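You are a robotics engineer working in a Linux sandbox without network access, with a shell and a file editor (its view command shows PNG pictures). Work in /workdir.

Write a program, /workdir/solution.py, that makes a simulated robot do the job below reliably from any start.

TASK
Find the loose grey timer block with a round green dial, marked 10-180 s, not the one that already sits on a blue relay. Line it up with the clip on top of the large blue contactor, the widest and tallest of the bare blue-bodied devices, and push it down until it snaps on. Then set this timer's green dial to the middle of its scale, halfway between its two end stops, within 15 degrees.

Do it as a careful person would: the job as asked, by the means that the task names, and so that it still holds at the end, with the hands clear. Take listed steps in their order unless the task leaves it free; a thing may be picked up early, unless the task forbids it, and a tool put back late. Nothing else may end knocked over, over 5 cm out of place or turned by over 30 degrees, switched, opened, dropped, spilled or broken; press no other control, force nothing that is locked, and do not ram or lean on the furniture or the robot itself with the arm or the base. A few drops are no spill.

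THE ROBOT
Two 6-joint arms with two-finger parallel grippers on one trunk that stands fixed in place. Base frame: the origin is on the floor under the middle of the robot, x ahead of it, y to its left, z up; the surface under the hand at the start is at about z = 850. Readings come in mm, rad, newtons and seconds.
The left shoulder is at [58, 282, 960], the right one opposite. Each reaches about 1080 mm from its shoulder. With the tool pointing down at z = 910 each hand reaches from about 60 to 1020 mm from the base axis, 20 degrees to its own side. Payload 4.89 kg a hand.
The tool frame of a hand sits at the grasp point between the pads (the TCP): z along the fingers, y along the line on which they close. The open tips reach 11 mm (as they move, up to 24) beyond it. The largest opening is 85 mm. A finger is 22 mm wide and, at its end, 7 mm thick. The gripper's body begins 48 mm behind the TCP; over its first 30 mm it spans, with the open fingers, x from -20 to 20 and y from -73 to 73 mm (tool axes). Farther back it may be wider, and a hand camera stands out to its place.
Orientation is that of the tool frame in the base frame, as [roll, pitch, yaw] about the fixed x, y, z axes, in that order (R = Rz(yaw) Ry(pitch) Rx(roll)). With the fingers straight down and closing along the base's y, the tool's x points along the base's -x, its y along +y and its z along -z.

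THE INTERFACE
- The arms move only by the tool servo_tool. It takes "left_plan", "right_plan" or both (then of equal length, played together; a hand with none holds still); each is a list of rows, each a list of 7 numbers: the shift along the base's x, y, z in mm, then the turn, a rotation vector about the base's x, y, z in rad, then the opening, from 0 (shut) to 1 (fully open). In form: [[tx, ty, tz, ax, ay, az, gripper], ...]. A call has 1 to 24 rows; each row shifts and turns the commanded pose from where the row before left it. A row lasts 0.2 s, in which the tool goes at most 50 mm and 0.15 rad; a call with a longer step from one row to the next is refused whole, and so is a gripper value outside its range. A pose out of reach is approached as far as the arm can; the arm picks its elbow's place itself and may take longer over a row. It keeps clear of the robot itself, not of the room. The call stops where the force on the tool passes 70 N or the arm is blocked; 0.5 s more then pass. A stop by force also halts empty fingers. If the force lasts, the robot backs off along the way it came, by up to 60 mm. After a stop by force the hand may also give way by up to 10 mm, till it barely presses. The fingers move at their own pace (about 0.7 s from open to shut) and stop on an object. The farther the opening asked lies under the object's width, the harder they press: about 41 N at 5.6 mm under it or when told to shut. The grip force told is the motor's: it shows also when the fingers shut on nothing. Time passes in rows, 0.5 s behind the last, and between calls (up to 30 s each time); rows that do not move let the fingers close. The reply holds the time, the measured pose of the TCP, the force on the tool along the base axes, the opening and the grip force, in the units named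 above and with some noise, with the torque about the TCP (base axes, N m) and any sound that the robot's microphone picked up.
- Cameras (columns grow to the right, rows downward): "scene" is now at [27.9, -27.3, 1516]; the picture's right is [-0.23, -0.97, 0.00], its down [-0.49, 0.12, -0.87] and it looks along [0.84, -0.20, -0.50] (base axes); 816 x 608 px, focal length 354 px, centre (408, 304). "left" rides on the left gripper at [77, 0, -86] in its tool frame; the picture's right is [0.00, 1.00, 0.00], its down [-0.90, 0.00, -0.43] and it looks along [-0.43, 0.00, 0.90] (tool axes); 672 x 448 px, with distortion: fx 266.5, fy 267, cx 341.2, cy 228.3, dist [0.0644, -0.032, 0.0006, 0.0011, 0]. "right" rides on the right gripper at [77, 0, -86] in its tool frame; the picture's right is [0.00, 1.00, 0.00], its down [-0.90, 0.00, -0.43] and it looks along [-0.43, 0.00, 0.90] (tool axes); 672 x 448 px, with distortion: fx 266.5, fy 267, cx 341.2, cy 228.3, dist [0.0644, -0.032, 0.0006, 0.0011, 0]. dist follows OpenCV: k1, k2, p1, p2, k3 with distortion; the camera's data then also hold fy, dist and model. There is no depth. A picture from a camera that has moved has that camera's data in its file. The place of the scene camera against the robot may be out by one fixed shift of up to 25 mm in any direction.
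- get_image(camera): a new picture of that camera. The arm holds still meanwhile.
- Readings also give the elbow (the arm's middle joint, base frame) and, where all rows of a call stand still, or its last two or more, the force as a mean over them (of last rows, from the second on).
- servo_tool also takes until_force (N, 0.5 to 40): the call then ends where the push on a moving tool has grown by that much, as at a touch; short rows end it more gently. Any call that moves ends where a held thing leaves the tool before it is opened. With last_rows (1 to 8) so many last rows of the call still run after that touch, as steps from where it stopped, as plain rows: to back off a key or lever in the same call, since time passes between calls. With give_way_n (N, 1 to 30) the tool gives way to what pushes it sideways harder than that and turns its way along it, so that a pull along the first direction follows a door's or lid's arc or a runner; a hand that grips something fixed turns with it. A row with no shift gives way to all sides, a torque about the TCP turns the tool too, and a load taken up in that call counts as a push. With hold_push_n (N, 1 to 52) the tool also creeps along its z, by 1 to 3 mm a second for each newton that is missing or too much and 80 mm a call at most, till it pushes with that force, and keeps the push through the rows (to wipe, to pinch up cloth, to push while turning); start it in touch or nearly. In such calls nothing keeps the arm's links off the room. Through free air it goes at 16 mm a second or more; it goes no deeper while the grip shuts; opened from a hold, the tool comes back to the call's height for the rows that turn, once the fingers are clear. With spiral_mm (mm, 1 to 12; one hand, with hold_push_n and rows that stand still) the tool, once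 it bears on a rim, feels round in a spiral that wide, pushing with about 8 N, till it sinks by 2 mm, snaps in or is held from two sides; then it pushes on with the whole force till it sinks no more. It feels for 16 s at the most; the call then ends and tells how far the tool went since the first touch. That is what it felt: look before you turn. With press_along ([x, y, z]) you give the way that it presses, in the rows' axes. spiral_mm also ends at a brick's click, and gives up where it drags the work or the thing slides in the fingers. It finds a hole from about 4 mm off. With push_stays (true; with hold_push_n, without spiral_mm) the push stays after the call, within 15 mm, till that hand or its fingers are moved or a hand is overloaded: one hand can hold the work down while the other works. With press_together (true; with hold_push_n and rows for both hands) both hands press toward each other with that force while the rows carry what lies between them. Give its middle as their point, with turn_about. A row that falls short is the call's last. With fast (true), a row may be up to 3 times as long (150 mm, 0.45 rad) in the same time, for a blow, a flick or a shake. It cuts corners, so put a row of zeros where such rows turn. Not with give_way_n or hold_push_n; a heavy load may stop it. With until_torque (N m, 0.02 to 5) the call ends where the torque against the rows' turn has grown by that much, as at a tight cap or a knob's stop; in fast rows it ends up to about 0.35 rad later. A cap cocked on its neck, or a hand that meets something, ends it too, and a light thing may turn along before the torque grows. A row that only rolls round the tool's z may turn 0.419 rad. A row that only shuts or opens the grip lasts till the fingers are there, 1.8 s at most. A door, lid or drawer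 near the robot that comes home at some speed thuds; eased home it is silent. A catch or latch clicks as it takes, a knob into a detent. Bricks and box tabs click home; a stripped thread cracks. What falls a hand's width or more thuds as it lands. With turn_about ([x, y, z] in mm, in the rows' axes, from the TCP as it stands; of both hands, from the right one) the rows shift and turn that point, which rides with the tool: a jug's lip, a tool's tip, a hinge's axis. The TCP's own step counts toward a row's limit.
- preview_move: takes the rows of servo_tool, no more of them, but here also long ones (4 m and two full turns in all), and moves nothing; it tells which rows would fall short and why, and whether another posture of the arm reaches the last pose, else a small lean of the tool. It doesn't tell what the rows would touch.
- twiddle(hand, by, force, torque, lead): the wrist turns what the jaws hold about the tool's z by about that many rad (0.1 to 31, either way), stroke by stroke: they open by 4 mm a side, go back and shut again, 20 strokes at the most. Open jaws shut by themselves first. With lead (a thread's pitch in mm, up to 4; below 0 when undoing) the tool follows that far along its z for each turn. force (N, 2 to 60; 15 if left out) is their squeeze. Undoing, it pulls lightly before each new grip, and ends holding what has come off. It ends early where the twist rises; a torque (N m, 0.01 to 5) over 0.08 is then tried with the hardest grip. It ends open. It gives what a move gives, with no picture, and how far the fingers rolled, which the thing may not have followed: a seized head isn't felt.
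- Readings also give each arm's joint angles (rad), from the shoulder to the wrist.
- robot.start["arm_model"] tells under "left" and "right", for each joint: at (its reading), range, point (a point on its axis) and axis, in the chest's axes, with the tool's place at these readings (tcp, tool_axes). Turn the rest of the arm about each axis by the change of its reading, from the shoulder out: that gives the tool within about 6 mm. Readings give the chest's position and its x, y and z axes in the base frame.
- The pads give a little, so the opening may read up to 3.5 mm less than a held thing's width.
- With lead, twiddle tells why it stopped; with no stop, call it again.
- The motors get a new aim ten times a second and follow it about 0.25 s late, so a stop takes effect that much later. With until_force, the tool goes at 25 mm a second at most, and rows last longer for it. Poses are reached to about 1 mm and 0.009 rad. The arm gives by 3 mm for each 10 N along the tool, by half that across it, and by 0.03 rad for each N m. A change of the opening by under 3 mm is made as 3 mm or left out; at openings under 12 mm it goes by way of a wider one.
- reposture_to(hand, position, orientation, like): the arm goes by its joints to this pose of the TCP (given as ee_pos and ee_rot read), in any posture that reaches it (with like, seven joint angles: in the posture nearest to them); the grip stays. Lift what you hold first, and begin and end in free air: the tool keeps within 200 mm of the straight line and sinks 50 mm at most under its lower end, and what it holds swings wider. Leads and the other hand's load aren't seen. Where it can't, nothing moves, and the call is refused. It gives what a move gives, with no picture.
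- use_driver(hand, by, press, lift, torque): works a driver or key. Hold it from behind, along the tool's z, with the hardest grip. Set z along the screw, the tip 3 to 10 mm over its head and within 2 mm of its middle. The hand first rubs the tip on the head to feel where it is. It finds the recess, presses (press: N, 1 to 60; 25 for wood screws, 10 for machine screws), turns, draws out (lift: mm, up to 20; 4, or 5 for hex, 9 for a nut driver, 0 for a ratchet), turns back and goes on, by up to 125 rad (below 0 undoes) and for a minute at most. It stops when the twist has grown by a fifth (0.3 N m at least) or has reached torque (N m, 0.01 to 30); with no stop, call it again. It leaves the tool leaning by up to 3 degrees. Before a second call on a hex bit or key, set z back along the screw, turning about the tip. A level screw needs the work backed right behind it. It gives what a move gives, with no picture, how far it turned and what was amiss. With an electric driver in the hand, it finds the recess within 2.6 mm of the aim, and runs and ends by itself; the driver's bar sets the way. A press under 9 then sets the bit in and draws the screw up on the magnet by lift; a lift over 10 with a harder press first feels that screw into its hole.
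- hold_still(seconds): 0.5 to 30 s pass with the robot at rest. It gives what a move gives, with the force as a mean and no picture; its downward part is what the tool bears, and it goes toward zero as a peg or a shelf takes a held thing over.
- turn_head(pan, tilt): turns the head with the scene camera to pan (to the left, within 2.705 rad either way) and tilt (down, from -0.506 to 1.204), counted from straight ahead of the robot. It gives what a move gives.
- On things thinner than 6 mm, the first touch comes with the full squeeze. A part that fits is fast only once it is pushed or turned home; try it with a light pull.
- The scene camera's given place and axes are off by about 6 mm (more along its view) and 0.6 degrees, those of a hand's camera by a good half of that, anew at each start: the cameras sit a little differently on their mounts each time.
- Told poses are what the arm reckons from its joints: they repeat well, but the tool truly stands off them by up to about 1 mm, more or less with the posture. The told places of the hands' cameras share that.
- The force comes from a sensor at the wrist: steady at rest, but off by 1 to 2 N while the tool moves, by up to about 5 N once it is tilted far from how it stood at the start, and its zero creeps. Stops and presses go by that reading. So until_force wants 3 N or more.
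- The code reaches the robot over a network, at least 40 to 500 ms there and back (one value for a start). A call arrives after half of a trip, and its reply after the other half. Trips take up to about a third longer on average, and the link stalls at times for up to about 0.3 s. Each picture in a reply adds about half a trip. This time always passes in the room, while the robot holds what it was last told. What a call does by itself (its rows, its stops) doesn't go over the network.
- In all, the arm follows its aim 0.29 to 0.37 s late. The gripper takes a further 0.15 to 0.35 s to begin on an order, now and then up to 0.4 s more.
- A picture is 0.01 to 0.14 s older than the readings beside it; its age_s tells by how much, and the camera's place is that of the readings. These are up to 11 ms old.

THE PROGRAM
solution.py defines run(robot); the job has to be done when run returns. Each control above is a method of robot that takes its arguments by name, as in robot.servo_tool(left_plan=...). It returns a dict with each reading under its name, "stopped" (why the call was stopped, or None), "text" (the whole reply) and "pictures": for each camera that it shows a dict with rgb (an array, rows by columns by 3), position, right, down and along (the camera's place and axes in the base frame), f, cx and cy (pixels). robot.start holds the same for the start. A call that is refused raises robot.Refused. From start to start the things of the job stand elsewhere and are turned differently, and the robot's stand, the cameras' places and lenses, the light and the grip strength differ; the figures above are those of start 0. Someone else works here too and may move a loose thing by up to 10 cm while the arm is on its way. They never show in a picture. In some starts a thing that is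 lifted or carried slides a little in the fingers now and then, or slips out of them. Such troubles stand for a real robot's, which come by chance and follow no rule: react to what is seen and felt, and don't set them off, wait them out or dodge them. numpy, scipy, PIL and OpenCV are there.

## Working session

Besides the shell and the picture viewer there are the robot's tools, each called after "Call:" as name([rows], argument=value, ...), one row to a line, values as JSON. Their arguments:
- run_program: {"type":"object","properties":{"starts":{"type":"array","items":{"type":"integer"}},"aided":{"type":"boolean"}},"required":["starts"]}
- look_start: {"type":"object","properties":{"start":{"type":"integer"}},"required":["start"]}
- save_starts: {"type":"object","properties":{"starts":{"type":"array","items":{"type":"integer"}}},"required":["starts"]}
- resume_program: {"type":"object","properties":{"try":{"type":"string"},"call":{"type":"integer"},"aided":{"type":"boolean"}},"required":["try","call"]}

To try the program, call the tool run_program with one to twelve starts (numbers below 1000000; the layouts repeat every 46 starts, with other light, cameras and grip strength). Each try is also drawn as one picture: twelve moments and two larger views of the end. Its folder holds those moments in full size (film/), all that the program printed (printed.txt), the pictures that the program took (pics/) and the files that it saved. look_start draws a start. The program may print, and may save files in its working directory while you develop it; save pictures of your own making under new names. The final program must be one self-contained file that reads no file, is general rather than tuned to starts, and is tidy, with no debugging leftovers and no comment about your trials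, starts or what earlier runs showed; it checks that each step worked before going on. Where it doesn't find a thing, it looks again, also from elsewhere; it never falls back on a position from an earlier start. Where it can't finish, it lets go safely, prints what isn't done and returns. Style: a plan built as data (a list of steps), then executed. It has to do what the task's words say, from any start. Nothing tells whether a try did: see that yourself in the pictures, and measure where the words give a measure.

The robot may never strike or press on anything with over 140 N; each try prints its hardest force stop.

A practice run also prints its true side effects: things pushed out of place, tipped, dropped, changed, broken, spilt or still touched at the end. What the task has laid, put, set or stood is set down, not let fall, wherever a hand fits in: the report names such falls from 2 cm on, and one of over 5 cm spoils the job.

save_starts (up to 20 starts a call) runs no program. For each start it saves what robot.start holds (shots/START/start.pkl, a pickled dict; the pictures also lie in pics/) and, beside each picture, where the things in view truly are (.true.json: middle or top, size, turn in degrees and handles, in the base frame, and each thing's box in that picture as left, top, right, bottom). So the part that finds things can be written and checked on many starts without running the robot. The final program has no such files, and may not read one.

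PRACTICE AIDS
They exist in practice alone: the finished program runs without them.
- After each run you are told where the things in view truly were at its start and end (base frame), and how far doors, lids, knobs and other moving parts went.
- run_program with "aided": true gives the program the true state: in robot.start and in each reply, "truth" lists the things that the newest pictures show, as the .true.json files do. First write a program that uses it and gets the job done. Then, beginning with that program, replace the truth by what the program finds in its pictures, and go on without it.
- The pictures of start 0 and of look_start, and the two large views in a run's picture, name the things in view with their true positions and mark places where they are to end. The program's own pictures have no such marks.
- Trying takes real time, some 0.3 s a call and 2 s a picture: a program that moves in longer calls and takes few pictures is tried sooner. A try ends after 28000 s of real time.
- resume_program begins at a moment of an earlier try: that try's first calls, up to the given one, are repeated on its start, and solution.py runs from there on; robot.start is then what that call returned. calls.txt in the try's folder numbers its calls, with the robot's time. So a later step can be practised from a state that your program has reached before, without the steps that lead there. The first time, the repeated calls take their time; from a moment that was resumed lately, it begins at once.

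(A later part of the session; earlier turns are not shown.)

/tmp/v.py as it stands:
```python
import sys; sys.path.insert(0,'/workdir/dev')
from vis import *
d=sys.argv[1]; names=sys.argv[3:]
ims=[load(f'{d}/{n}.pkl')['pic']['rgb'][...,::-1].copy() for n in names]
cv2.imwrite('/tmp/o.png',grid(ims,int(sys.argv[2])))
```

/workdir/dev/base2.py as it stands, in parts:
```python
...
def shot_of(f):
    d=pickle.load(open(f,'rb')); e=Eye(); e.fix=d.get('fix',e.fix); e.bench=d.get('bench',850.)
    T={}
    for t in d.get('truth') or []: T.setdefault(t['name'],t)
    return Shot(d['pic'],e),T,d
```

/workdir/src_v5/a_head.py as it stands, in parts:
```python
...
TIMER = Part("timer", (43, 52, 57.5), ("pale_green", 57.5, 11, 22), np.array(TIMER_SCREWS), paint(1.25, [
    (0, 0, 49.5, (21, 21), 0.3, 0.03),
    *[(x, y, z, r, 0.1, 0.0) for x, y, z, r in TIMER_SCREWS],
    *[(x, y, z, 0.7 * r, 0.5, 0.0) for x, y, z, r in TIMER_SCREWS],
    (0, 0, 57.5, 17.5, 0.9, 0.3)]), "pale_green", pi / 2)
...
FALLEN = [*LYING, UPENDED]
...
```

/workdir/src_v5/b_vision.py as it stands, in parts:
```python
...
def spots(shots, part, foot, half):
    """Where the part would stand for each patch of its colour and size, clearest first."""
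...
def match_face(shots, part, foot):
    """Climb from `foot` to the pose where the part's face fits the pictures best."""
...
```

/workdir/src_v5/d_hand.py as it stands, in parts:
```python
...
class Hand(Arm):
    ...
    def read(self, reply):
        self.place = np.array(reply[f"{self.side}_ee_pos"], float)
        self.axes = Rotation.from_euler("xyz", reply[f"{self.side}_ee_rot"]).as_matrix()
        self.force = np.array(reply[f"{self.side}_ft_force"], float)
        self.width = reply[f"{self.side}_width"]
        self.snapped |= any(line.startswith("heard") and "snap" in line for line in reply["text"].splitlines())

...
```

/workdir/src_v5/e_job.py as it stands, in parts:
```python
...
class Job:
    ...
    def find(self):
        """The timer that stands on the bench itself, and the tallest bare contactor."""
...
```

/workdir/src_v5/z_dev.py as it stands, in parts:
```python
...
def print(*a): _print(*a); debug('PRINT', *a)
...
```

Call:
run_program(starts=[110,141,150,163,172,181], aided=true)

```text
start 110: the program ran to its end; ended at 149 s after 99 calls; force stops 0; side effects: none; picture: runs/034_start110/film.png
truly, at the start (base frame, mm): large contactor middle [870.0, -63.0, 896.0], turned -32.0 degrees; 10-180 s delay dial middle [780.0, -70.0, 903.0], turned to -90.0 degrees (shut -135.0, open 135.0); level timer mode dial middle [699.0, 189.0, 915.0], turned to -0.0 degrees (shut -135.0, open 135.0); level timer range dial middle [712.0, 189.0, 915.0], turned to -0.0 degrees (shut -135.0, open 135.0); level timer time dial middle [725.0, 190.0, 917.0], turned to -0.0 degrees (shut -135.0, open 135.0); phase monitor middle [723.0, 163.0, 890.0], turned -90.0 degrees; time relay middle [723.0, 142.0, 890.0], turned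 -90.0 degrees; time relay middle [724.0, 119.0, 890.0], turned -90.0 degrees; level timer middle [715.0, 186.0, 882.0], turned -88.0 degrees; current dial middle [769.0, 100.0, 926.0], turned to 0.0 degrees (shut -135.0, open 135.0); float switch lead middle [744.0, 215.0, 899.0]; starter stop button middle [769.0, 86.0, 922.0], slid to 4.0 (shut 0.0, open 4.0); starter start button middle [770.0, 70.0, 926.0], slid to 0.0 (shut 0.0, open 4.0); float switch middle [710.0, 243.0, 871.0], turned -112.0 degrees; float middle [705.0, 246.0, 865.0], slid to 5.0 (shut 0.0, open 8.0); push-button contact block middle [698.0, 71.0, 863.0], turned -87.0 degrees
truly, at the end (base frame, mm): large contactor middle [869.0, -64.0, 896.0], turned -33.0 degrees; 10-180 s delay dial middle [870.0, -63.0, 993.0], turned to -1.2 degrees (shut -135.0, open 135.0); pneumatic timer middle [870.0, -63.0, 965.0], turned 147.0 degrees; timer release catch middle [881.0, -45.0, 959.0], turned to -0.0 degrees (shut 0.0, open 16.0); starter start button middle [770.0, 70.0, 926.0], slid to 0.0 (shut 0.0, open 4.0); starter stop button middle [769.0, 86.0, 922.0], slid to 4.0 (shut 0.0, open 4.0); current dial middle [769.0, 100.0, 926.0], turned to 0.0 degrees (shut -135.0, open 135.0); power relay middle [975.0, 32.0, 863.0], turned -92.0 degrees; motor starter middle [769.0, 84.0, 887.0], turned -89.0 degrees; latching relay middle [963.0, 84.0, 861.0], turned -87.0 degrees; time relay range dial middle [737.0, 124.0, 931.0], turned to 0.0 degrees (shut -135.0, open 135.0); contact carrier middle [864.0, 169.0, 924.0], slid to -0.0 (shut 0.0, open 4.0); time relay time dial middle [728.0, 124.0, 931.0], turned to 0.0 degrees (shut -135.0, open 135.0); dimmer module middle [1033.0, 39.0,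 862.0], turned -94.0 degrees; terminal screwdriver middle [765.0, -215.0, 865.0], turned -2.0 degrees; time relay range dial middle [736.0, 148.0, 931.0], turned to 0.0 degrees (shut -135.0, open 135.0)
truly, parts that move: 10-180 s delay dial turns from -135 (shut) to 135 (open) degrees: -90 at the start, -90 to -1.2 on the way, -1.2 at the end; level timer mode dial turns from -135 (shut) to 135 (open) degrees: -0 at the start, -0 to -0 on the way, -0 at the end; level timer range dial turns from -135 (shut) to 135 (open) degrees: -0 at the start, -0 to -0 on the way, -0 at the end; level timer time dial turns from -135 (shut) to 135 (open) degrees: -0 at the start, -0 to -0 on the way, -0 at the end; current dial turns from -135 (shut) to 135 (open) degrees: 0 at the start, 0 to 0 on the way, 0 at the end; starter stop button slides from 0 (shut) to 4 (open) mm: 4 at the start, 4 to 4 on the way, 4 at the end; starter start button slides from 0 (shut) to 4 (open) mm: 0 at the start, 0 to 0 on the way, 0 at the end; float slides from 0 (shut) to 8 (open) mm: 5 at the start, 5 to 5 on the way, 5 at the end
The timer is on the contactor and its dial is at mid-scale.

start 141: the program ran to its end; ended at 174 s after 98 calls; force stops 0; side effects: none; picture: runs/034_start141/film.png
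truly, at the start (base frame, mm): large contactor middle [881.0, 56.0, 896.0], turned -17.0 degrees; 10-180 s delay dial middle [780.0, -70.0, 903.0], turned to -90.0 degrees (shut -135.0, open 135.0); level timer mode dial middle [699.0, 188.0, 915.0], turned to -0.0 degrees (shut -135.0, open 135.0); level timer range dial middle [712.0, 189.0, 915.0], turned to -0.0 degrees (shut -135.0, open 135.0); level timer time dial middle [725.0, 189.0, 917.0], turned to -0.0 degrees (shut -135.0, open 135.0); phase monitor middle [723.0, 163.0, 890.0], turned -90.0 degrees; level timer middle [715.0, 186.0, 882.0], turned -88.0 degrees; time relay middle [723.0, 142.0, 890.0], turned -90.0 degrees; time relay middle [724.0, 119.0, 890.0], turned -90.0 degrees; float switch lead middle [744.0, 215.0, 899.0]; float switch middle [710.0, 243.0, 871.0], turned -112.0 degrees; float middle [705.0, 246.0, 865.0], slid to 5.0 (shut 0.0, open 8.0); contact block plunger middle [698.0, 333.0, 887.0], slid to -0.0 (shut 0.0, open 3.0); current dial middle [769.0, 100.0, 926.0], turned to 0.0 degrees (shut -135.0, open 135.0); starter stop button middle [769.0, 86.0, 922.0], slid to 4.0 (shut 0.0, open 4.0); push-button contact block middle [698.0, 71.0, 863.0], turned -87.0 degrees
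truly, at the end (base frame, mm): large contactor middle [883.0, 56.0, 896.0], turned -21.0 degrees; 10-180 s delay dial middle [883.0, 57.0, 993.0], turned to -0.9 degrees (shut -135.0, open 135.0); pneumatic timer middle [883.0, 57.0, 965.0], turned 159.0 degrees; timer release catch middle [891.0, 77.0, 959.0], turned to -0.0 degrees (shut 0.0, open 16.0); contact carrier middle [883.0, 57.0, 938.0], slid to -0.0 (shut 0.0, open 4.0); starter start button middle [770.0, 70.0, 926.0], slid to 0.0 (shut 0.0, open 4.0); contact carrier middle [864.0, 169.0, 924.0], slid to -0.0 (shut 0.0, open 4.0); starter stop button middle [769.0, 86.0, 922.0], slid to 4.0 (shut 0.0, open 4.0); current dial middle [769.0, 100.0, 926.0], turned to 0.0 degrees (shut -135.0, open 135.0); contactor test plunger middle [970.0, 188.0, 938.0], slid to -0.0 (shut 0.0, open 4.0); control relay middle [862.0, 168.0, 889.0], turned -89.0 degrees; motor starter middle [769.0, 84.0, 887.0], turned -89.0 degrees; latching relay middle [963.0, 84.0, 861.0], turned -87.0 degrees; power relay middle [975.0, 32.0, 863.0], turned -92.0 degrees; contact carrier middle [860.0, 221.0, 924.0], slid to -0.0 (shut 0.0, open 4.0); four-pole contactor middle [971.0, 182.0, 896.0], turned -90.0 degrees
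truly, parts that move: 10-180 s delay dial turns from -135 (shut) to 135 (open) degrees: -90 at the start, -90 to -0.9 on the way, -0.9 at the end; level timer mode dial turns from -135 (shut) to 135 (open) degrees: -0 at the start, -0 to -0 on the way, -0 at the end; level timer range dial turns from -135 (shut) to 135 (open) degrees: -0 at the start, -0 to -0 on the way, -0 at the end; level timer time dial turns from -135 (shut) to 135 (open) degrees: -0 at the start, -0 to -0 on the way, -0 at the end; float slides from 0 (shut) to 8 (open) mm: 5 at the start, 5 to 5 on the way, 5 at the end; contact block plunger slides from 0 (shut) to 3 (open) mm: -0 at the start, -0 to -0 on the way, -0 at the end; current dial turns from -135 (shut) to 135 (open) degrees: 0 at the start, 0 to 0 on the way, 0 at the end; starter stop button slides from 0 (shut) to 4 (open) mm: 4 at the start, 4 to 4 on the way, 4 at the end
The timer is on the contactor and its dial is at mid-scale.

start 150: the program ran to its end; ended at 149 s after 99 calls; force stops 0; side effects: none; picture: runs/034_start150/film.png
truly, at the start (base frame, mm): large contactor middle [879.0, 28.0, 896.0], turned -11.0 degrees; 10-180 s delay dial middle [780.0, -20.0, 903.0], turned to -90.0 degrees (shut -135.0, open 135.0); level timer mode dial middle [699.0, 238.0, 915.0], turned to -0.0 degrees (shut -135.0, open 135.0); level timer range dial middle [712.0, 239.0, 915.0], turned to -0.0 degrees (shut -135.0, open 135.0); level timer time dial middle [725.0, 239.0, 917.0], turned to -0.0 degrees (shut -135.0, open 135.0); phase monitor middle [723.0, 213.0, 890.0], turned -90.0 degrees; time relay middle [723.0, 192.0, 890.0], turned -90.0 degrees; time relay middle [724.0, 169.0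, 890.0], turned -90.0 degrees; current dial middle [769.0, 150.0, 926.0], turned to 0.0 degrees (shut -135.0, open 135.0); level timer middle [715.0, 236.0, 882.0], turned -88.0 degrees; float switch lead middle [744.0, 265.0, 899.0]; starter stop button middle [769.0, 136.0, 922.0], slid to 4.0 (shut 0.0, open 4.0); starter start button middle [770.0, 120.0, 926.0], slid to 0.0 (shut 0.0, open 4.0); float switch middle [710.0, 293.0, 871.0], turned -112.0 degrees; float middle [705.0, 296.0, 865.0], slid to 5.0 (shut 0.0, open 8.0); push-button contact block middle [698.0, 121.0, 863.0], turned -87.0 degrees
truly, at the end (base frame, mm): large contactor middle [880.0, 28.0, 896.0], turned -14.0 degrees; 10-180 s delay dial middle [880.0, 29.0, 993.0], turned to -1.7 degrees (shut -135.0, open 135.0); pneumatic timer middle [880.0, 29.0, 965.0], turned 166.0 degrees; timer release catch middle [885.0, 49.0, 959.0], turned to -0.0 degrees (shut 0.0, open 16.0); starter start button middle [770.0, 120.0, 926.0], slid to 0.0 (shut 0.0, open 4.0); starter stop button middle [769.0, 136.0, 922.0], slid to 4.0 (shut 0.0, open 4.0); current dial middle [769.0, 150.0, 926.0], turned to 0.0 degrees (shut -135.0, open 135.0); power relay middle [975.0, 82.0, 863.0], turned -92.0 degrees; motor starter middle [769.0, 134.0, 887.0], turned -89.0 degrees; latching relay middle [963.0, 134.0, 861.0], turned -87.0 degrees; contact carrier middle [864.0, 219.0, 924.0], slid to -0.0 (shut 0.0, open 4.0); time relay range dial middle [737.0, 174.0, 931.0], turned to 0.0 degrees (shut -135.0, open 135.0); time relay time dial middle [728.0, 174.0, 931.0], turned to 0.0 degrees (shut -135.0, open 135.0); dimmer module middle [1033.0, 89.0, 862.0], turned -94.0 degrees; control relay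 middle [862.0, 218.0, 889.0], turned -89.0 degrees; time relay range dial middle [736.0, 197.0, 931.0], turned to 0.0 degrees (shut -135.0, open 135.0)
truly, parts that move: 10-180 s delay dial turns from -135 (shut) to 135 (open) degrees: -90 at the start, -90 to -1.7 on the way, -1.7 at the end; level timer mode dial turns from -135 (shut) to 135 (open) degrees: -0 at the start, -0 to -0 on the way, -0 at the end; level timer range dial turns from -135 (shut) to 135 (open) degrees: -0 at the start, -0 to -0 on the way, -0 at the end; level timer time dial turns from -135 (shut) to 135 (open) degrees: -0 at the start, -0 to -0 on the way, -0 at the end; current dial turns from -135 (shut) to 135 (open) degrees: 0 at the start, 0 to 0 on the way, 0 at the end; starter stop button slides from 0 (shut) to 4 (open) mm: 4 at the start, 4 to 4 on the way, 4 at the end; starter start button slides from 0 (shut) to 4 (open) mm: 0 at the start, 0 to 0 on the way, 0 at the end; float slides from 0 (shut) to 8 (open) mm: 5 at the start, 5 to 5 on the way, 5 at the end
The timer is on the contactor and its dial is at mid-scale.

start 163: the program ran to its end; ended at 928 s after 477 calls; force stops 0; side effects: air timer tipped; picture: runs/034_start163/film.png
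truly, at the start (base frame, mm): large contactor middle [1019.0, -159.0, 896.0], turned 0.0 degrees; 10-180 s delay dial middle [880.0, -120.0, 903.0], turned to -90.0 degrees (shut -135.0, open 135.0); level timer mode dial middle [799.0, 138.0, 915.0], turned to -0.0 degrees (shut -135.0, open 135.0); level timer range dial middle [812.0, 139.0, 915.0], turned to -0.0 degrees (shut -135.0, open 135.0); level timer time dial middle [825.0, 139.0, 917.0], turned to -0.0 degrees (shut -135.0, open 135.0); time relay middle [823.0, 92.0, 890.0], turned -90.0 degrees; time relay middle [824.0, 69.0, 890.0], turned -90.0 degrees; phase monitor middle [823.0, 113.0, 890.0], turned -90.0 degrees; level timer middle [815.0, 136.0, 882.0], turned -88.0 degrees; push-button contact block middle [798.0, 21.0, 863.0], turned -87.0 degrees
truly, at the end (base frame, mm): large contactor middle [1019.0, -159.0, 896.0], turned 0.0 degrees; 10-180 s delay dial middle [892.0, -229.0, 865.0], turned to -90.0 degrees (shut -135.0, open 135.0); level timer mode dial middle [799.0, 138.0, 915.0], turned to -0.0 degrees (shut -135.0, open 135.0); level timer range dial middle [812.0, 139.0, 915.0], turned to -0.0 degrees (shut -135.0, open 135.0); level timer time dial middle [825.0, 139.0, 917.0], turned to -0.0 degrees (shut -135.0, open 135.0); float switch lead middle [844.0, 165.0, 899.0]; phase monitor middle [823.0, 113.0, 890.0], turned -90.0 degrees; level timer middle [815.0, 136.0, 882.0], turned -88.0 degrees; time relay middle [823.0, 92.0, 890.0], turned -90.0 degrees; label flap middle [863.0, 257.0, 912.0], turned to -0.0 degrees (shut 0.0, open 100.0); current dial middle [869.0, 50.0, 926.0], turned to 0.0 degrees (shut -135.0, open 135.0); float switch middle [810.0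, 193.0, 871.0], turned -112.0 degrees; time relay middle [824.0, 69.0, 890.0], turned -90.0 degrees; starter stop button middle [869.0, 36.0, 922.0], slid to 4.0 (shut 0.0, open 4.0); float middle [805.0, 196.0, 865.0], slid to 5.0 (shut 0.0, open 8.0); starter start button middle [870.0, 20.0, 926.0], slid to 0.0 (shut 0.0, open 4.0)
truly, parts that move: 10-180 s delay dial turns from -135 (shut) to 135 (open) degrees: -90 at the start, -90 to -90 on the way, -90 at the end; level timer mode dial turns from -135 (shut) to 135 (open) degrees: -0 at the start, -0 to -0 on the way, -0 at the end; level timer range dial turns from -135 (shut) to 135 (open) degrees: -0 at the start, -0 to -0 on the way, -0 at the end; level timer time dial turns from -135 (shut) to 135 (open) degrees: -0 at the start, -0 to -0 on the way, -0 at the end; contact block catch turns from 0 (shut) to 16 (open) degrees: -0 at the start, -0 to -0 on the way, -0 at the end; contact block catch turns from 0 (shut) to 16 (open) degrees: -0 at the start, -0 to -0 on the way, -0 at the end; timer release catch turns from 0 (shut) to 16 (open) degrees: -0 at the start, -0 to -0 on the way, -0 at the end; starter start button slides from 0 (shut) to 4 (open) mm: 0 at the start, 0 to 0 on the way, 0 at the end
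Could not pick up the timer: stopped in row 7 (right hand): the held thing left the tool; the commanded pose is now the measured one.
Could not find the timer and the contactor: the timer or the contactor is not in sight.
Could not find the timer and the contactor: the timer or the contactor is not in sight.
Could not find the timer and the contactor: the timer or the contactor is not in sight.
Could not find the timer and the contactor: the timer or the contactor is not in sight.
Could not find the timer and the contactor: the timer or the contactor is not in sight.
Could not find the timer and the contactor: the timer or the contactor is not in sight.
Could not find the timer and the contactor: the timer or the contactor is not in sight.
Could not find the timer and the contactor: the timer or the contactor is not in sight.
Could not find the timer and the contactor: the timer or the contactor is not in sight.
Could not find the timer and the contactor: the timer or the contactor is not in sight.
Could not find the timer and the contactor: the timer or the contactor is not in sight.
Could not find the timer and the contactor: the timer or the contactor is not in sight.
Could not find the timer and the contactor: the timer or the contactor is not in sight.
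Could not find the timer and the contactor: the timer or the contactor is not in sight.
Could not find the timer and the contactor: the timer or the contactor is not in sight.
Could not find the timer and the contactor: the timer or the contactor is not in sight.
Could not find the timer and the contactor: the timer or the contactor is not in sight.
Could not find the timer and the contactor: the timer or the contactor is not in sight.
Could not find the timer and the contactor: the timer or the contactor is not in sight.
Could not find the timer and the contactor: the timer or the contactor is not in sight.
Not done: find the timer and the contactor; stand the timer up if it has fallen; measure both from close by; bring them within one arm's reach; pick up the timer; snap it onto the contactor; set the dial to mid-scale; take the hands away.

start 172: the program ran to its end; ended at 168 s after 86 calls; force stops 0; side effects: none; picture: runs/034_start172/film.png
truly, at the start (base frame, mm): large contactor middle [927.0, 62.0, 896.0], turned -95.0 degrees; 10-180 s delay dial middle [830.0, -70.0, 903.0], turned to -90.0 degrees (shut -135.0, open 135.0); level timer mode dial middle [749.0, 188.0, 915.0], turned to -0.0 degrees (shut -135.0, open 135.0); level timer range dial middle [762.0, 189.0, 915.0], turned to -0.0 degrees (shut -135.0, open 135.0); level timer time dial middle [775.0, 189.0, 917.0], turned to -0.0 degrees (shut -135.0, open 135.0); phase monitor middle [773.0, 163.0, 890.0], turned -90.0 degrees; level timer middle [765.0, 186.0, 882.0], turned -88.0 degrees; time relay middle [773.0, 142.0, 890.0], turned -90.0 degrees; time relay middle [774.0, 119.0, 890.0], turned -90.0 degrees; float switch middle [760.0, 243.0,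 871.0], turned -112.0 degrees; float middle [755.0, 246.0, 865.0], slid to 5.0 (shut 0.0, open 8.0); float switch lead middle [794.0, 215.0, 899.0]; terminal screwdriver middle [815.0, -215.0, 865.0], turned -2.0 degrees; current dial middle [819.0, 100.0, 926.0], turned to 0.0 degrees (shut -135.0, open 135.0); push-button contact block middle [748.0, 71.0, 863.0], turned -87.0 degrees; green box middle [810.0, -350.0, 888.0], turned -90.0 degrees
truly, at the end (base frame, mm): large contactor middle [928.0, 62.0, 896.0], turned -97.0 degrees; 10-180 s delay dial middle [930.0, 61.0, 993.0], turned to -1.5 degrees (shut -135.0, open 135.0); pneumatic timer middle [930.0, 61.0, 965.0], turned -97.0 degrees; timer release catch middle [909.0, 64.0, 959.0], turned to -0.0 degrees (shut 0.0, open 16.0); contact carrier middle [930.0, 61.0, 938.0], slid to -0.0 (shut 0.0, open 4.0); starter start button middle [820.0, 70.0, 926.0], slid to 0.0 (shut 0.0, open 4.0); starter stop button middle [819.0, 86.0, 922.0], slid to 4.0 (shut 0.0, open 4.0); contact carrier middle [914.0, 169.0, 924.0], slid to -0.0 (shut 0.0, open 4.0); motor starter middle [819.0, 84.0, 887.0], turned -89.0 degrees; control relay middle [912.0, 168.0, 889.0], turned -89.0 degrees; contactor test plunger middle [1020.0, 188.0, 938.0], slid to -0.0 (shut 0.0, open 4.0); contact carrier middle [910.0, 221.0, 924.0], slid to -0.0 (shut 0.0, open 4.0); latching relay middle [1013.0, 84.0, 861.0], turned -87.0 degrees; power relay middle [1025.0, 32.0, 863.0], turned -92.0 degrees; four-pole contactor middle [1021.0, 182.0, 896.0], turned -90.0 degrees; time relay middle [774.0, 119.0, 890.0], turned -90.0 degrees
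truly, parts that move: 10-180 s delay dial turns from -135 (shut) to 135 (open) degrees: -90 at the start, -90 to -1.5 on the way, -1.5 at the end; level timer mode dial turns from -135 (shut) to 135 (open) degrees: -0 at the start, -0 to -0 on the way, -0 at the end; level timer range dial turns from -135 (shut) to 135 (open) degrees: -0 at the start, -0 to -0 on the way, -0 at the end; level timer time dial turns from -135 (shut) to 135 (open) degrees: -0 at the start, -0 to -0 on the way, -0 at the end; float slides from 0 (shut) to 8 (open) mm: 5 at the start, 5 to 5 on the way, 5 at the end; current dial turns from -135 (shut) to 135 (open) degrees: 0 at the start, 0 to 0 on the way, 0 at the end; contact block catch turns from 0 (shut) to 16 (open) degrees: -0 at the start, -0 to -0 on the way, -0 at the end; contact block catch turns from 0 (shut) to 16 (open) degrees: -0 at the start, -0 to -0 on the way, -0 at the end
The timer is on the contactor and its dial is at mid-scale.

start 181: the program ran to its end; ended at 162 s after 100 calls; force stops 0; side effects: none; picture: runs/034_start181/film.png
truly, at the start (base frame, mm): large contactor middle [1032.0, -32.0, 896.0], turned -101.0 degrees; 10-180 s delay dial middle [830.0, -20.0, 903.0], turned to -90.0 degrees (shut -135.0, open 135.0); level timer mode dial middle [749.0, 238.0, 915.0], turned to -0.0 degrees (shut -135.0, open 135.0); level timer range dial middle [762.0, 239.0, 915.0], turned to -0.0 degrees (shut -135.0, open 135.0); level timer time dial middle [775.0, 239.0, 917.0], turned to -0.0 degrees (shut -135.0, open 135.0); phase monitor middle [773.0, 213.0, 890.0], turned -90.0 degrees; time relay middle [773.0, 192.0, 890.0], turned -90.0 degrees; level timer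 middle [765.0, 236.0, 882.0], turned -88.0 degrees; time relay middle [774.0, 169.0, 890.0], turned -90.0 degrees; float switch middle [760.0, 293.0, 871.0], turned -112.0 degrees; terminal screwdriver middle [815.0, -165.0, 865.0], turned -2.0 degrees; float switch lead middle [794.0, 265.0, 899.0]; float middle [755.0, 296.0, 865.0], slid to 5.0 (shut 0.0, open 8.0); push-button contact block middle [748.0, 121.0, 863.0], turned -87.0 degrees; green box middle [810.0, -300.0, 888.0], turned -90.0 degrees; starter stop button middle [819.0, 136.0, 922.0], slid to 4.0 (shut 0.0, open 4.0)
truly, at the end (base frame, mm): large contactor middle [986.0, 9.0, 896.0], turned -102.0 degrees; 10-180 s delay dial middle [988.0, 9.0, 993.0], turned to -0.5 degrees (shut -135.0, open 135.0); pneumatic timer middle [988.0, 9.0, 965.0], turned -102.0 degrees; timer release catch middle [967.0, 13.0, 959.0], turned to -0.0 degrees (shut 0.0, open 16.0); contact carrier middle [988.0, 9.0, 938.0], slid to -0.0 (shut 0.0, open 4.0); power relay middle [1025.0, 82.0, 863.0], turned -92.0 degrees; latching relay middle [1013.0, 134.0, 861.0], turned -87.0 degrees; dimmer module middle [1083.0, 89.0, 862.0], turned -94.0 degrees; starter start button middle [820.0, 120.0, 926.0], slid to 0.0 (shut 0.0, open 4.0); starter stop button middle [819.0, 136.0, 922.0], slid to 4.0 (shut 0.0, open 4.0); current dial middle [819.0, 150.0, 926.0], turned to 0.0 degrees (shut -135.0, open 135.0); contact carrier middle [914.0, 219.0, 924.0], slid to -0.0 (shut 0.0, open 4.0); contactor test plunger middle [1020.0, 238.0, 938.0], slid to -0.0 (shut 0.0, open 4.0); sealed relay middle [1108.0, 139.0, 860.0], turned -75.0 degrees; motor starter middle [819.0, 134.0, 887.0], turned -89.0 degrees; solid-state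 relay middle [1056.0, 180.0, 861.0], turned -89.0 degrees
truly, parts that move: 10-180 s delay dial turns from -135 (shut) to 135 (open) degrees: -90 at the start, -90.1 to -0.5 on the way, -0.5 at the end; level timer mode dial turns from -135 (shut) to 135 (open) degrees: -0 at the start, -0 to -0 on the way, -0 at the end; level timer range dial turns from -135 (shut) to 135 (open) degrees: -0 at the start, -0 to -0 on the way, -0 at the end; level timer time dial turns from -135 (shut) to 135 (open) degrees: -0 at the start, -0 to -0 on the way, -0 at the end; float slides from 0 (shut) to 8 (open) mm: 5 at the start, 5 to 5 on the way, 5 at the end; starter stop button slides from 0 (shut) to 4 (open) mm: 4 at the start, 4 to 4 on the way, 4 at the end; contact block catch turns from 0 (shut) to 16 (open) degrees: -0 at the start, -0 to -0 on the way, -0 at the end; contact block catch turns from 0 (shut) to 16 (open) degrees: -0 at the start, -0 to -0 on the way, -0 at the end
The timer is on the contactor and its dial is at mid-scale.
```

```bash
cd /workdir && head -40 runs/034_start163/log.txt | cut -c1-220; ls runs/034_start163/*.pkl | head -30 | xargs -n1 basename | tr '\n' ' '; echo; echo ---181; cut -c1-200 runs/034_start181/log.txt | grep -v " see " | head -40
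```

```text
[9s c4]   truth pneum [880, -120, 875] y-90 t0 large [1019, -159, 896] y0 t0  dial -90 catch -0
[11s c6]   truth pneum [880, -120, 875] y-90 t0 large [1019, -159, 896] y0 t0  dial -90
[11s c6] done find the timer and the contactor
[11s c6] done stand the timer up if it has fallen
[18s c9]   truth pneum [880, -120, 875] y-90 t0 large [1019, -159, 896] y0 t0  dial -90 catch -0
[43s c25]  calib right 0.10 [ 1.2 -0.6  3.9] [ 0.1 -0.  -0.3] 850.57
[48s c29]  see timer [ 879.8 -120.7  850.6] y-90.1 off 0.2
[54s c33]  see contactor [1018.8 -157.7  850.6] y-0.1 off 0.3
[54s c33] done measure both from close by
[54s c33]  plan timer right tilt 15 90>95
[71s c40]  see timer [ 880.3 -120.3  850.6] y-90.1 off 0.6
[79s c43]  took 50.10 [-12.    0.7  51.4]
[87s c49]   truth pneum [880, -120, 875] y-85 t0 large [1019, -159, 896] y0 t0  dial -90 catch -0
[87s c49]  see timer [ 880.  -120.3  850.6] y-85.1 off 0.8
[87s c49]  plan timer left tilt 45 275>325
[125s c71]  calib left 0.11 [-0.9  1.8  2.8] [-0.2  0.1 -0.1] 849.11
[125s c71]  plan timer left tilt 45 275>325
[132s c75]  see timer [ 879.  -121.   849.1] y-84.9 off 0.3
[140s c78]  took 50.10 [-33.2  -0.2  38.8]
[149s c84]   truth pneum [879, -121, 875] y-35 t0 large [1019, -159, 896] y0 t0  dial -90 catch -0
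[149s c84]  see timer [ 878.2 -121.4  849.1] y-35.1 off 0.3
[149s c84]  plan seat right tilt 35 325>360
[156s c86] done bring them within one arm's reach
[166s c90]  see timer [ 878.5 -120.7  850.6] y-35.3 off 0.9
[174s c93]  took 50.10 [-26.9   1.   44.1]
[176s c94] STOP stopped in row 7 (right hand): the held thing left the tool; the commanded pose is now the [ 876.3 -118.1  965.6]
[176s c94] PRINT Could not pick up the timer: stopped in row 7 (right hand): the held thing left the tool; the commanded pose is now the measured one.
[182s c99]   truth pneum [882, -249, 883] y70 t129 large [1019, -159, 896] y0 t0  dial -90 catch -0
[184s c101]   truth large [1019, -159, 896] y0 t0  dial -90
[191s c103]   truth large [1019, -159, 896] y0 t0  dial -90 catch -0
[193s c105]   truth large [1019, -159, 896] y0 t0  dial -90
[199s c107]   truth pneum [882, -249, 883] y70 t129 large [1019, -159, 896] y0 t0  dial -90 catch -0
[207s c111]   truth large [1019, -159, 896] y0 t0  dial -90
[209s c113] PRINT Could not find the timer and the contactor: the timer or the contactor is not in sight.
[218s c118]   truth pneum [882, -249, 883] y70 t129 large [1019, -159, 896] y0 t0  dial -90 catch -0
[220s c120]   truth large [1019, -159, 896] y0 t0  dial -90
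[228s c122]   truth large [1019, -159, 896] y0 t0  dial -90 catch -0
[231s c124]   truth large [1019, -159, 896] y0 t0  dial -90
[237s c126]   truth pneum [882, -249, 883] y70 t129 large [1019, -159, 896] y0 t0  dial -90 catch -0
[245s c130]   truth large [1019, -159, 896] y0 t0  dial -90
p004.pkl p006.pkl p009.pkl p013.pkl p017.pkl p021.pkl p025.pkl p029.pkl p033.pkl p040.pkl p049.pkl p055.pkl p059.pkl p063.pkl p067.pkl p071.pkl p075.pkl p084.pkl p090.pkl p099.pkl p101.pkl p103.pkl p105.pkl p107.pkl p109.pkl p111.pkl p113.pkl p118.pkl p120.pkl p122.pkl 
---181
[10s c4]   truth pneum [830, -20, 875] y-90 t0 large [1032, -32, 896] y-101 t0  dial -90 catch -0
[13s c6] done find the timer and the contactor
[13s c6] done stand the timer up if it has fallen
[21s c9]   truth pneum [830, -20, 875] y-90 t0 large [986, 9, 896] y-102 t0  dial -90 catch -0
[44s c25]  calib right 0.08 [  0.9  -0.9 -12.9] [ 0.1 -0.2 -0.2] 851.87
[54s c33] done measure both from close by
[54s c33]  plan seat right tilt 58 360>348
[54s c33] done bring them within one arm's reach
[68s c40]  took 42.80 [-24.9  -1.1  18.6]
[71s c42]   truth pneum [830, -21, 992] y-90 t0 large [986, 9, 896] y-102 t0  dial -90 catch -0
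[71s c42] held cost 0.20 5 -0.44 0.20
[71s c42] done pick up the timer
[74s c44]   truth pneum [886, 29, 994] y-101 t0 large [986, 9, 896] y-102 t0  dial -90 catch -0
[74s c44] held cost 0.11 4 -0.15 0.27
[74s c44]  held [-25.2  -0.2  18.1] -90.32 [886.2  29.  971.4] y-101.4 tilt 58.3>58.3
[84s c49] heard: snap
[84s c49] touch [-0.3 -0.   0.3] [0.2 0.2 1.8] True
[88s c52] done snap it onto the contactor
[88s c53]   truth pneum [987, 9, 965] y-102 t0 large [986, 9, 896] y-102 t0  dial -90 catch -0
[88s c53] dial -90.00 0.84 258.22
[112s c64] grip 33.30 [ 0.  -0.2 -0.4] [55. 68. 28.]
[117s c66] turned [-0.7  0.2 -0.6] [-0.5 -1.2 19.3] 0.08
[121s c70]   truth pneum [987, 9, 965] y-102 t0 large [986, 9, 896] y-102 t0  dial -50.2 catch -0
[121s c70] dial -50.00 0.84 257.99
[133s c78] grip 34.40 [-0.2 -0.2  0.2] [55. 68. 28.]
[137s c80] turned [-0.7 -0.4 -0.2] [ 4.3 -0.8 21.1] 0.04
[141s c84]   truth pneum [987, 9, 965] y-102 t0 large [986, 9, 896] y-102 t0  dial -10.4 catch -0
[141s c84] dial -10.00 0.86 257.90
[152s c92] grip 34.40 [ 0.3 -0.4  0.1] [45. 36. 26.]
[155s c94] turned [-0.2 -0.5 -0.2] [ 2.5  0.8 19.3] 0.04
[159s c98]   truth pneum [988, 9, 965] y-102 t0 large [986, 9, 896] y-102 t0  dial -0.5 catch -0
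[159s c98] dial 0.00 0.85 257.91
[159s c98] done set the dial to mid-scale
[162s c100] done take the hands away
[162s c100] PRINT The timer is on the contactor and its dial is at mid-scale.
```

```bash
cd /workdir && python3 /tmp/v.py runs/034_start163 2 p099 p101 p107 p109
```

```text
(no output)
```

View /tmp/o.png

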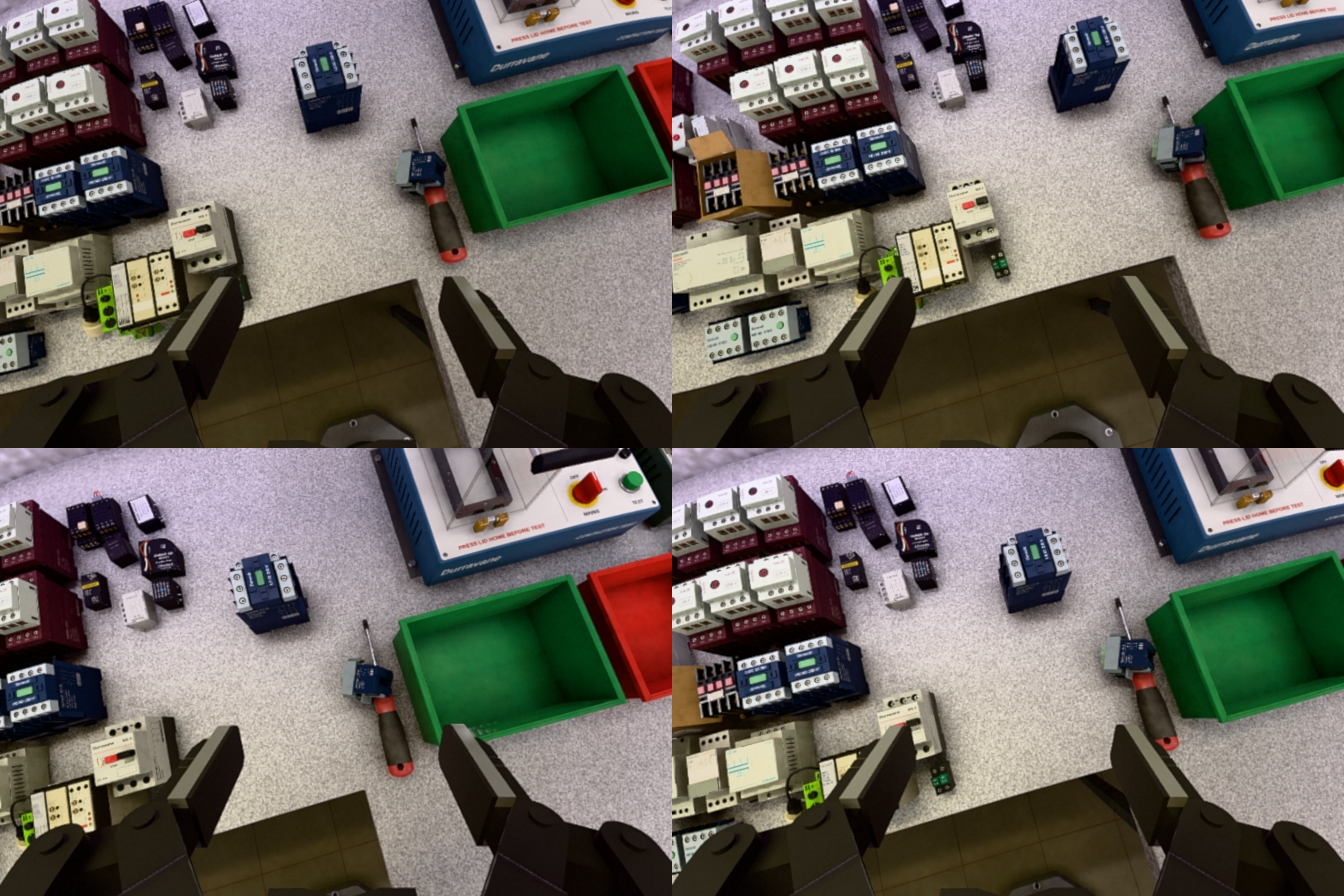

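```bash
cd /workdir && cat dev/base2.py dev/fa.py; sed -n 288,300p src/c_plan.py; grep -l "left the tool" runs/*/log.txt | tr '\n' ' '
```

```text
import sys; sys.path.insert(0,'/workdir/dev')
import pickle, numpy as np, math, glob
def debug(*a): pass
exec(''.join(open(f'/workdir/src/{n}.py').read() for n in ('a_head','b_vision','c_plan')))
np.set_printoptions(precision=2,suppress=True,linewidth=200)
def shot_of(f):
    d=pickle.load(open(f,'rb')); e=Eye(); e.fix=d.get('fix',e.fix); e.bench=d.get('bench',850.)
    T={}
    for t in d.get('truth') or []: T.setdefault(t['name'],t)
    return Shot(d['pic'],e),T,d
exec(open('/workdir/dev/base2.py').read())
import re,os
# close pairs on a timer that is not upright
def cases():
    out=[]
    for d in sorted(glob.glob('/workdir/runs/0[123]*')):
        if not os.path.exists(d+'/log.txt'): continue
        fs=sorted(glob.glob(d+'/p*.pkl')); seen=set()
        for l in open(d+'/log.txt'):
            if '] fallen (' in l or '] fallen None' in l or 'stand the timer up if it has fallen: the timer does not show' in l:
                n=int(re.search(r' c(\d+)\]',l)[1]); two=[f for f in fs if int(f[-7:-4])<=n][-2:]
                T={}
                for f in two:
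                    for t in pickle.load(open(f,'rb'))['truth'] or []: T.setdefault(t['name'],t)
                if 'pneumatic timer' not in T: continue
                t=T['pneumatic timer']; key=tuple(t['centre'])
                if key in seen: continue
                seen.add(key); dl=T.get('10-180 s delay dial')
                out.append((two,np.array(t['centre'],float),t['tilt'],dl and np.array(dl['centre'],float)))
    return out
if not os.path.exists('/tmp/cases.pkl'): pickle.dump(cases(),open('/tmp/cases.pkl','wb'))
C=pickle.load(open('/tmp/cases.pkl','rb'))
def fit(shots,foot):
    F=[(*match_face(shots,p,s),k) for k,p in enumerate(FALLEN) for s in spots(shots,p,foot,45)]
    F=[f for f in F if -16<f[1][2]-850<30]
    return max(F,key=lambda f:f[0]-FALLEN[f[2]].mark-abs(f[1][2]-850)/100) if F else None
def show(f,c,dl):
    if f is None: return 'none'.ljust(30)
    s,p,k=f; mid=p[:3]+(k<2)*11*level(p[3])
    e='' if dl is None or k==2 else round(math.degrees(wrap(p[3]-math.atan2(*(dl-c)[1::-1]))))
    return f'k{k} {s:.2f} d{math.dist(mid[:2],c[:2]):.0f} z{p[2]-850:.0f} a{e}'.ljust(30)
if __name__=='__main__':
  for two,c,tilt,dl in C:
    shots=[shot_of(f)[0] for f in two]; foot=np.array([*c[:2],850.])
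    a=fit(shots,foot)
    for s in shots:
        g=cv2.GaussianBlur(s.log[...,1]-np.maximum(s.log[...,0],s.log[...,2]),(0,0),0.8); g-=np.median(g)
        s.green=np.minimum(g,1.2-2.5*g).clip(-0.07,0.3)
    b=fit(shots,foot)
    print(two[0][14:-4].ljust(18),f't{tilt:.0f}'.ljust(5),show(a,c,dl),show(b,c,dl))
            cost = (0.3 * (arm.side == "left") + 0.2 * abs(tilt) + lies(look) * abs(sin(turn)) + 2 * abs(sin(2 * turn))
                    + (arm.unsure(take, WIDE) > 0) + arm.unsure(take, WIDE, VERGE) / 4 + 20 * balked)
            grasps.append(Move(cost, "timer", arm, take, None))
    return sorted(grasps, key=lambda move: move.cost)


def lift_for(move, contactor):
    """The least height at which a fallen timer can be carried through this move, or None."""
    _, _, arm, take, leave = move
    apart = [gap(pose[None, :3], CONTACTOR, contactor) for pose in (take, leave)]
    if apart[1] > 45 and arm.reachable(leave) and arm.has_room(leave, WIDE, contactor):
        for lift in (25, 50, 75, 110):
            if all(arm.reachable(pose, 4) and arm.has_room(pose, 60, contactor, VERGE)
runs/014_start15/log.txt runs/015_start20/log.txt runs/020_start6/log.txt runs/021_start21/log.txt runs/025_start22/log.txt runs/025_start33/log.txt runs/029_start41/log.txt runs/030_start120/log.txt runs/031_start120/log.txt runs/033_start6/log.txt runs/034_start163/log.txt 
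```

```bash
cd /workdir && cat > /tmp/a.py <<'E'
exec(open('/workdir/dev/base2.py').read())
import re
# where slipped timers ended, against home
for f in sorted(glob.glob('runs/*/log.txt')):
    L=open(f).read().split('\n'); home=None
    for i,l in enumerate(L):
        m=re.search(r'truth pneum \[(.*?)\] y(\S+) t(\S+)',l)
        if m and home is None: home=np.array(eval(m[1]))
        if 'STOP' in l and 'left the tool' in l or 'slipped out' in l:
            at=re.search(r'\[([^\[]*)\]$',l)
            nx=next((re.search(r'truth pneum \[(.*?)\] y(\S+) t(\S+)',k) for k in L[i:] if 'truth pneum' in k),None)
            print(f[5:-8].ljust(13),L[i+1][L[i+1].find('not')+4:][:18].ljust(18),'tcp',at and at[1],'->',nx and (nx[1],'t'+nx[3]), 'home',home[:2])
print()
for pair in (('099','101'),('107','109')):
    shots=[shot_of(f'runs/034_start163/p{n}.pkl')[0] for n in pair]
    for k,p in enumerate([TIMER,*FALLEN]):
        for s in spots(shots,p,np.array([882,-249,850.]),45):
            sc,po=match_face(shots,p,s); print(pair,k,round(sc,2),po[:3],round(math.degrees(po[3])))
E
python3 /tmp/a.py
```

```text
014_start15   pick up the timer: tcp None -> ('847, -21, 878', 't99') home [880 -20]
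015_start20   pick up the timer: tcp  874.4 -121.7  986.9 -> ('874, -123, 878', 't99') home [ 880 -120]
020_start6    2s c114] heard: th tcp  780.6  -15.9 1006.2 -> ('783, -42, 873', 't72') home [780 -20]
020_start6    stand the timer up tcp 783.7 -39.4 974.3 -> ('835, -11, 873', 't72') home [780 -20]
020_start6    0s c227] heard: th tcp  783.8  -10.1 1006.4 -> ('795, -173, 888', 't12') home [780 -20]
021_start21   pick up the timer: tcp 830.  -14.9 977.5 -> ('752, -76, 882', 't180') home [830 -20]
025_start22   pick up the timer: tcp 829.6 -16.5 949.5 -> ('830, -40, 875', 't0') home [830 -20]
025_start22   pick up the timer: tcp  828.2  -34.9 1018.4 -> ('930, -184, 877', 't67') home [830 -20]
025_start33   9s c81] heard: thu tcp  829.2 -113.1  998.9 -> ('835, -107, 877', 't67') home [ 830 -120]
029_start41   pick up the timer: tcp 781.4 -66.5 943.6 -> ('787, -76, 875', 't0') home [780 -70]
029_start41   get clear: stopped tcp 786.  -72.9 943.2 -> ('786, -63, 877', 't67') home [780 -70]
029_start41   pick up the timer: tcp 773.2 -66.7 955.7 -> ('818, -102, 871', 't89') home [780 -70]
029_start41   stand the timer up tcp 779.2 -68.8 942.2 -> ('796, -109, 875', 't90') home [780 -70]
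029_start41   1s c231]   truth p tcp 779.3 -68.8 942.3 -> ('796, -109, 875', 't90') home [780 -70]
029_start41   stand the timer up tcp 778.3 -69.2 942.4 -> ('798, -150, 871', 't89') home [780 -70]
029_start41   stand the timer up tcp  788.6 -102.6  930.4 -> ('780, -95, 871', 't89') home [780 -70]
029_start41   stand the timer up tcp 780.1 -71.8 915.4 -> ('819, -85, 871', 't89') home [780 -70]
029_start41   stand the timer up tcp  790.5 -102.1  929.5 -> ('743, -35, 871', 't89') home [780 -70]
030_start120  1s c76] heard: thu tcp  781.3  -64.8 1001.7 -> ('787, -226, 886', 't79') home [780 -70]
031_start120  stand the timer up tcp  780.3  -77.2 1006.  -> ('798, -105, 878', 't99') home [ 787 -226]
033_start6    stand the timer up tcp  797.  -165.3  946.  -> ('798, -174, 885', 't27') home [ 795 -173]
033_start6    stand the timer up tcp 781.1 -15.  948.2 -> ('865, -15, 871', 't89') home [ 795 -173]
033_start6    stand the timer up tcp 827.5  -4.9 928.4 -> ('835, 4, 871', 't89') home [ 795 -173]
034_start163  pick up the timer: tcp  876.3 -118.1  965.6 -> ('882, -249, 883', 't129') home [ 880 -120]

('099', '101') 0 0.22 [ 918.22 -251.98  846.02] 35
('099', '101') 1 0.42 [ 874.89 -253.58  848.98] 43
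('099', '101') 2 0.41 [ 877.43 -251.07  850.  ] 46
('099', '101') 3 0.33 [ 870.92 -242.09  860.28] 245
('107', '109') 0 0.21 [ 914.91 -253.01  857.95] 206
('107', '109') 1 0.48 [ 880.5 -258.   850. ] 85
('107', '109') 2 0.44 [ 878.05 -255.62  845.3 ] 47
('107', '109') 3 0.46 [ 880.5  -251.32  837.03] 248
```

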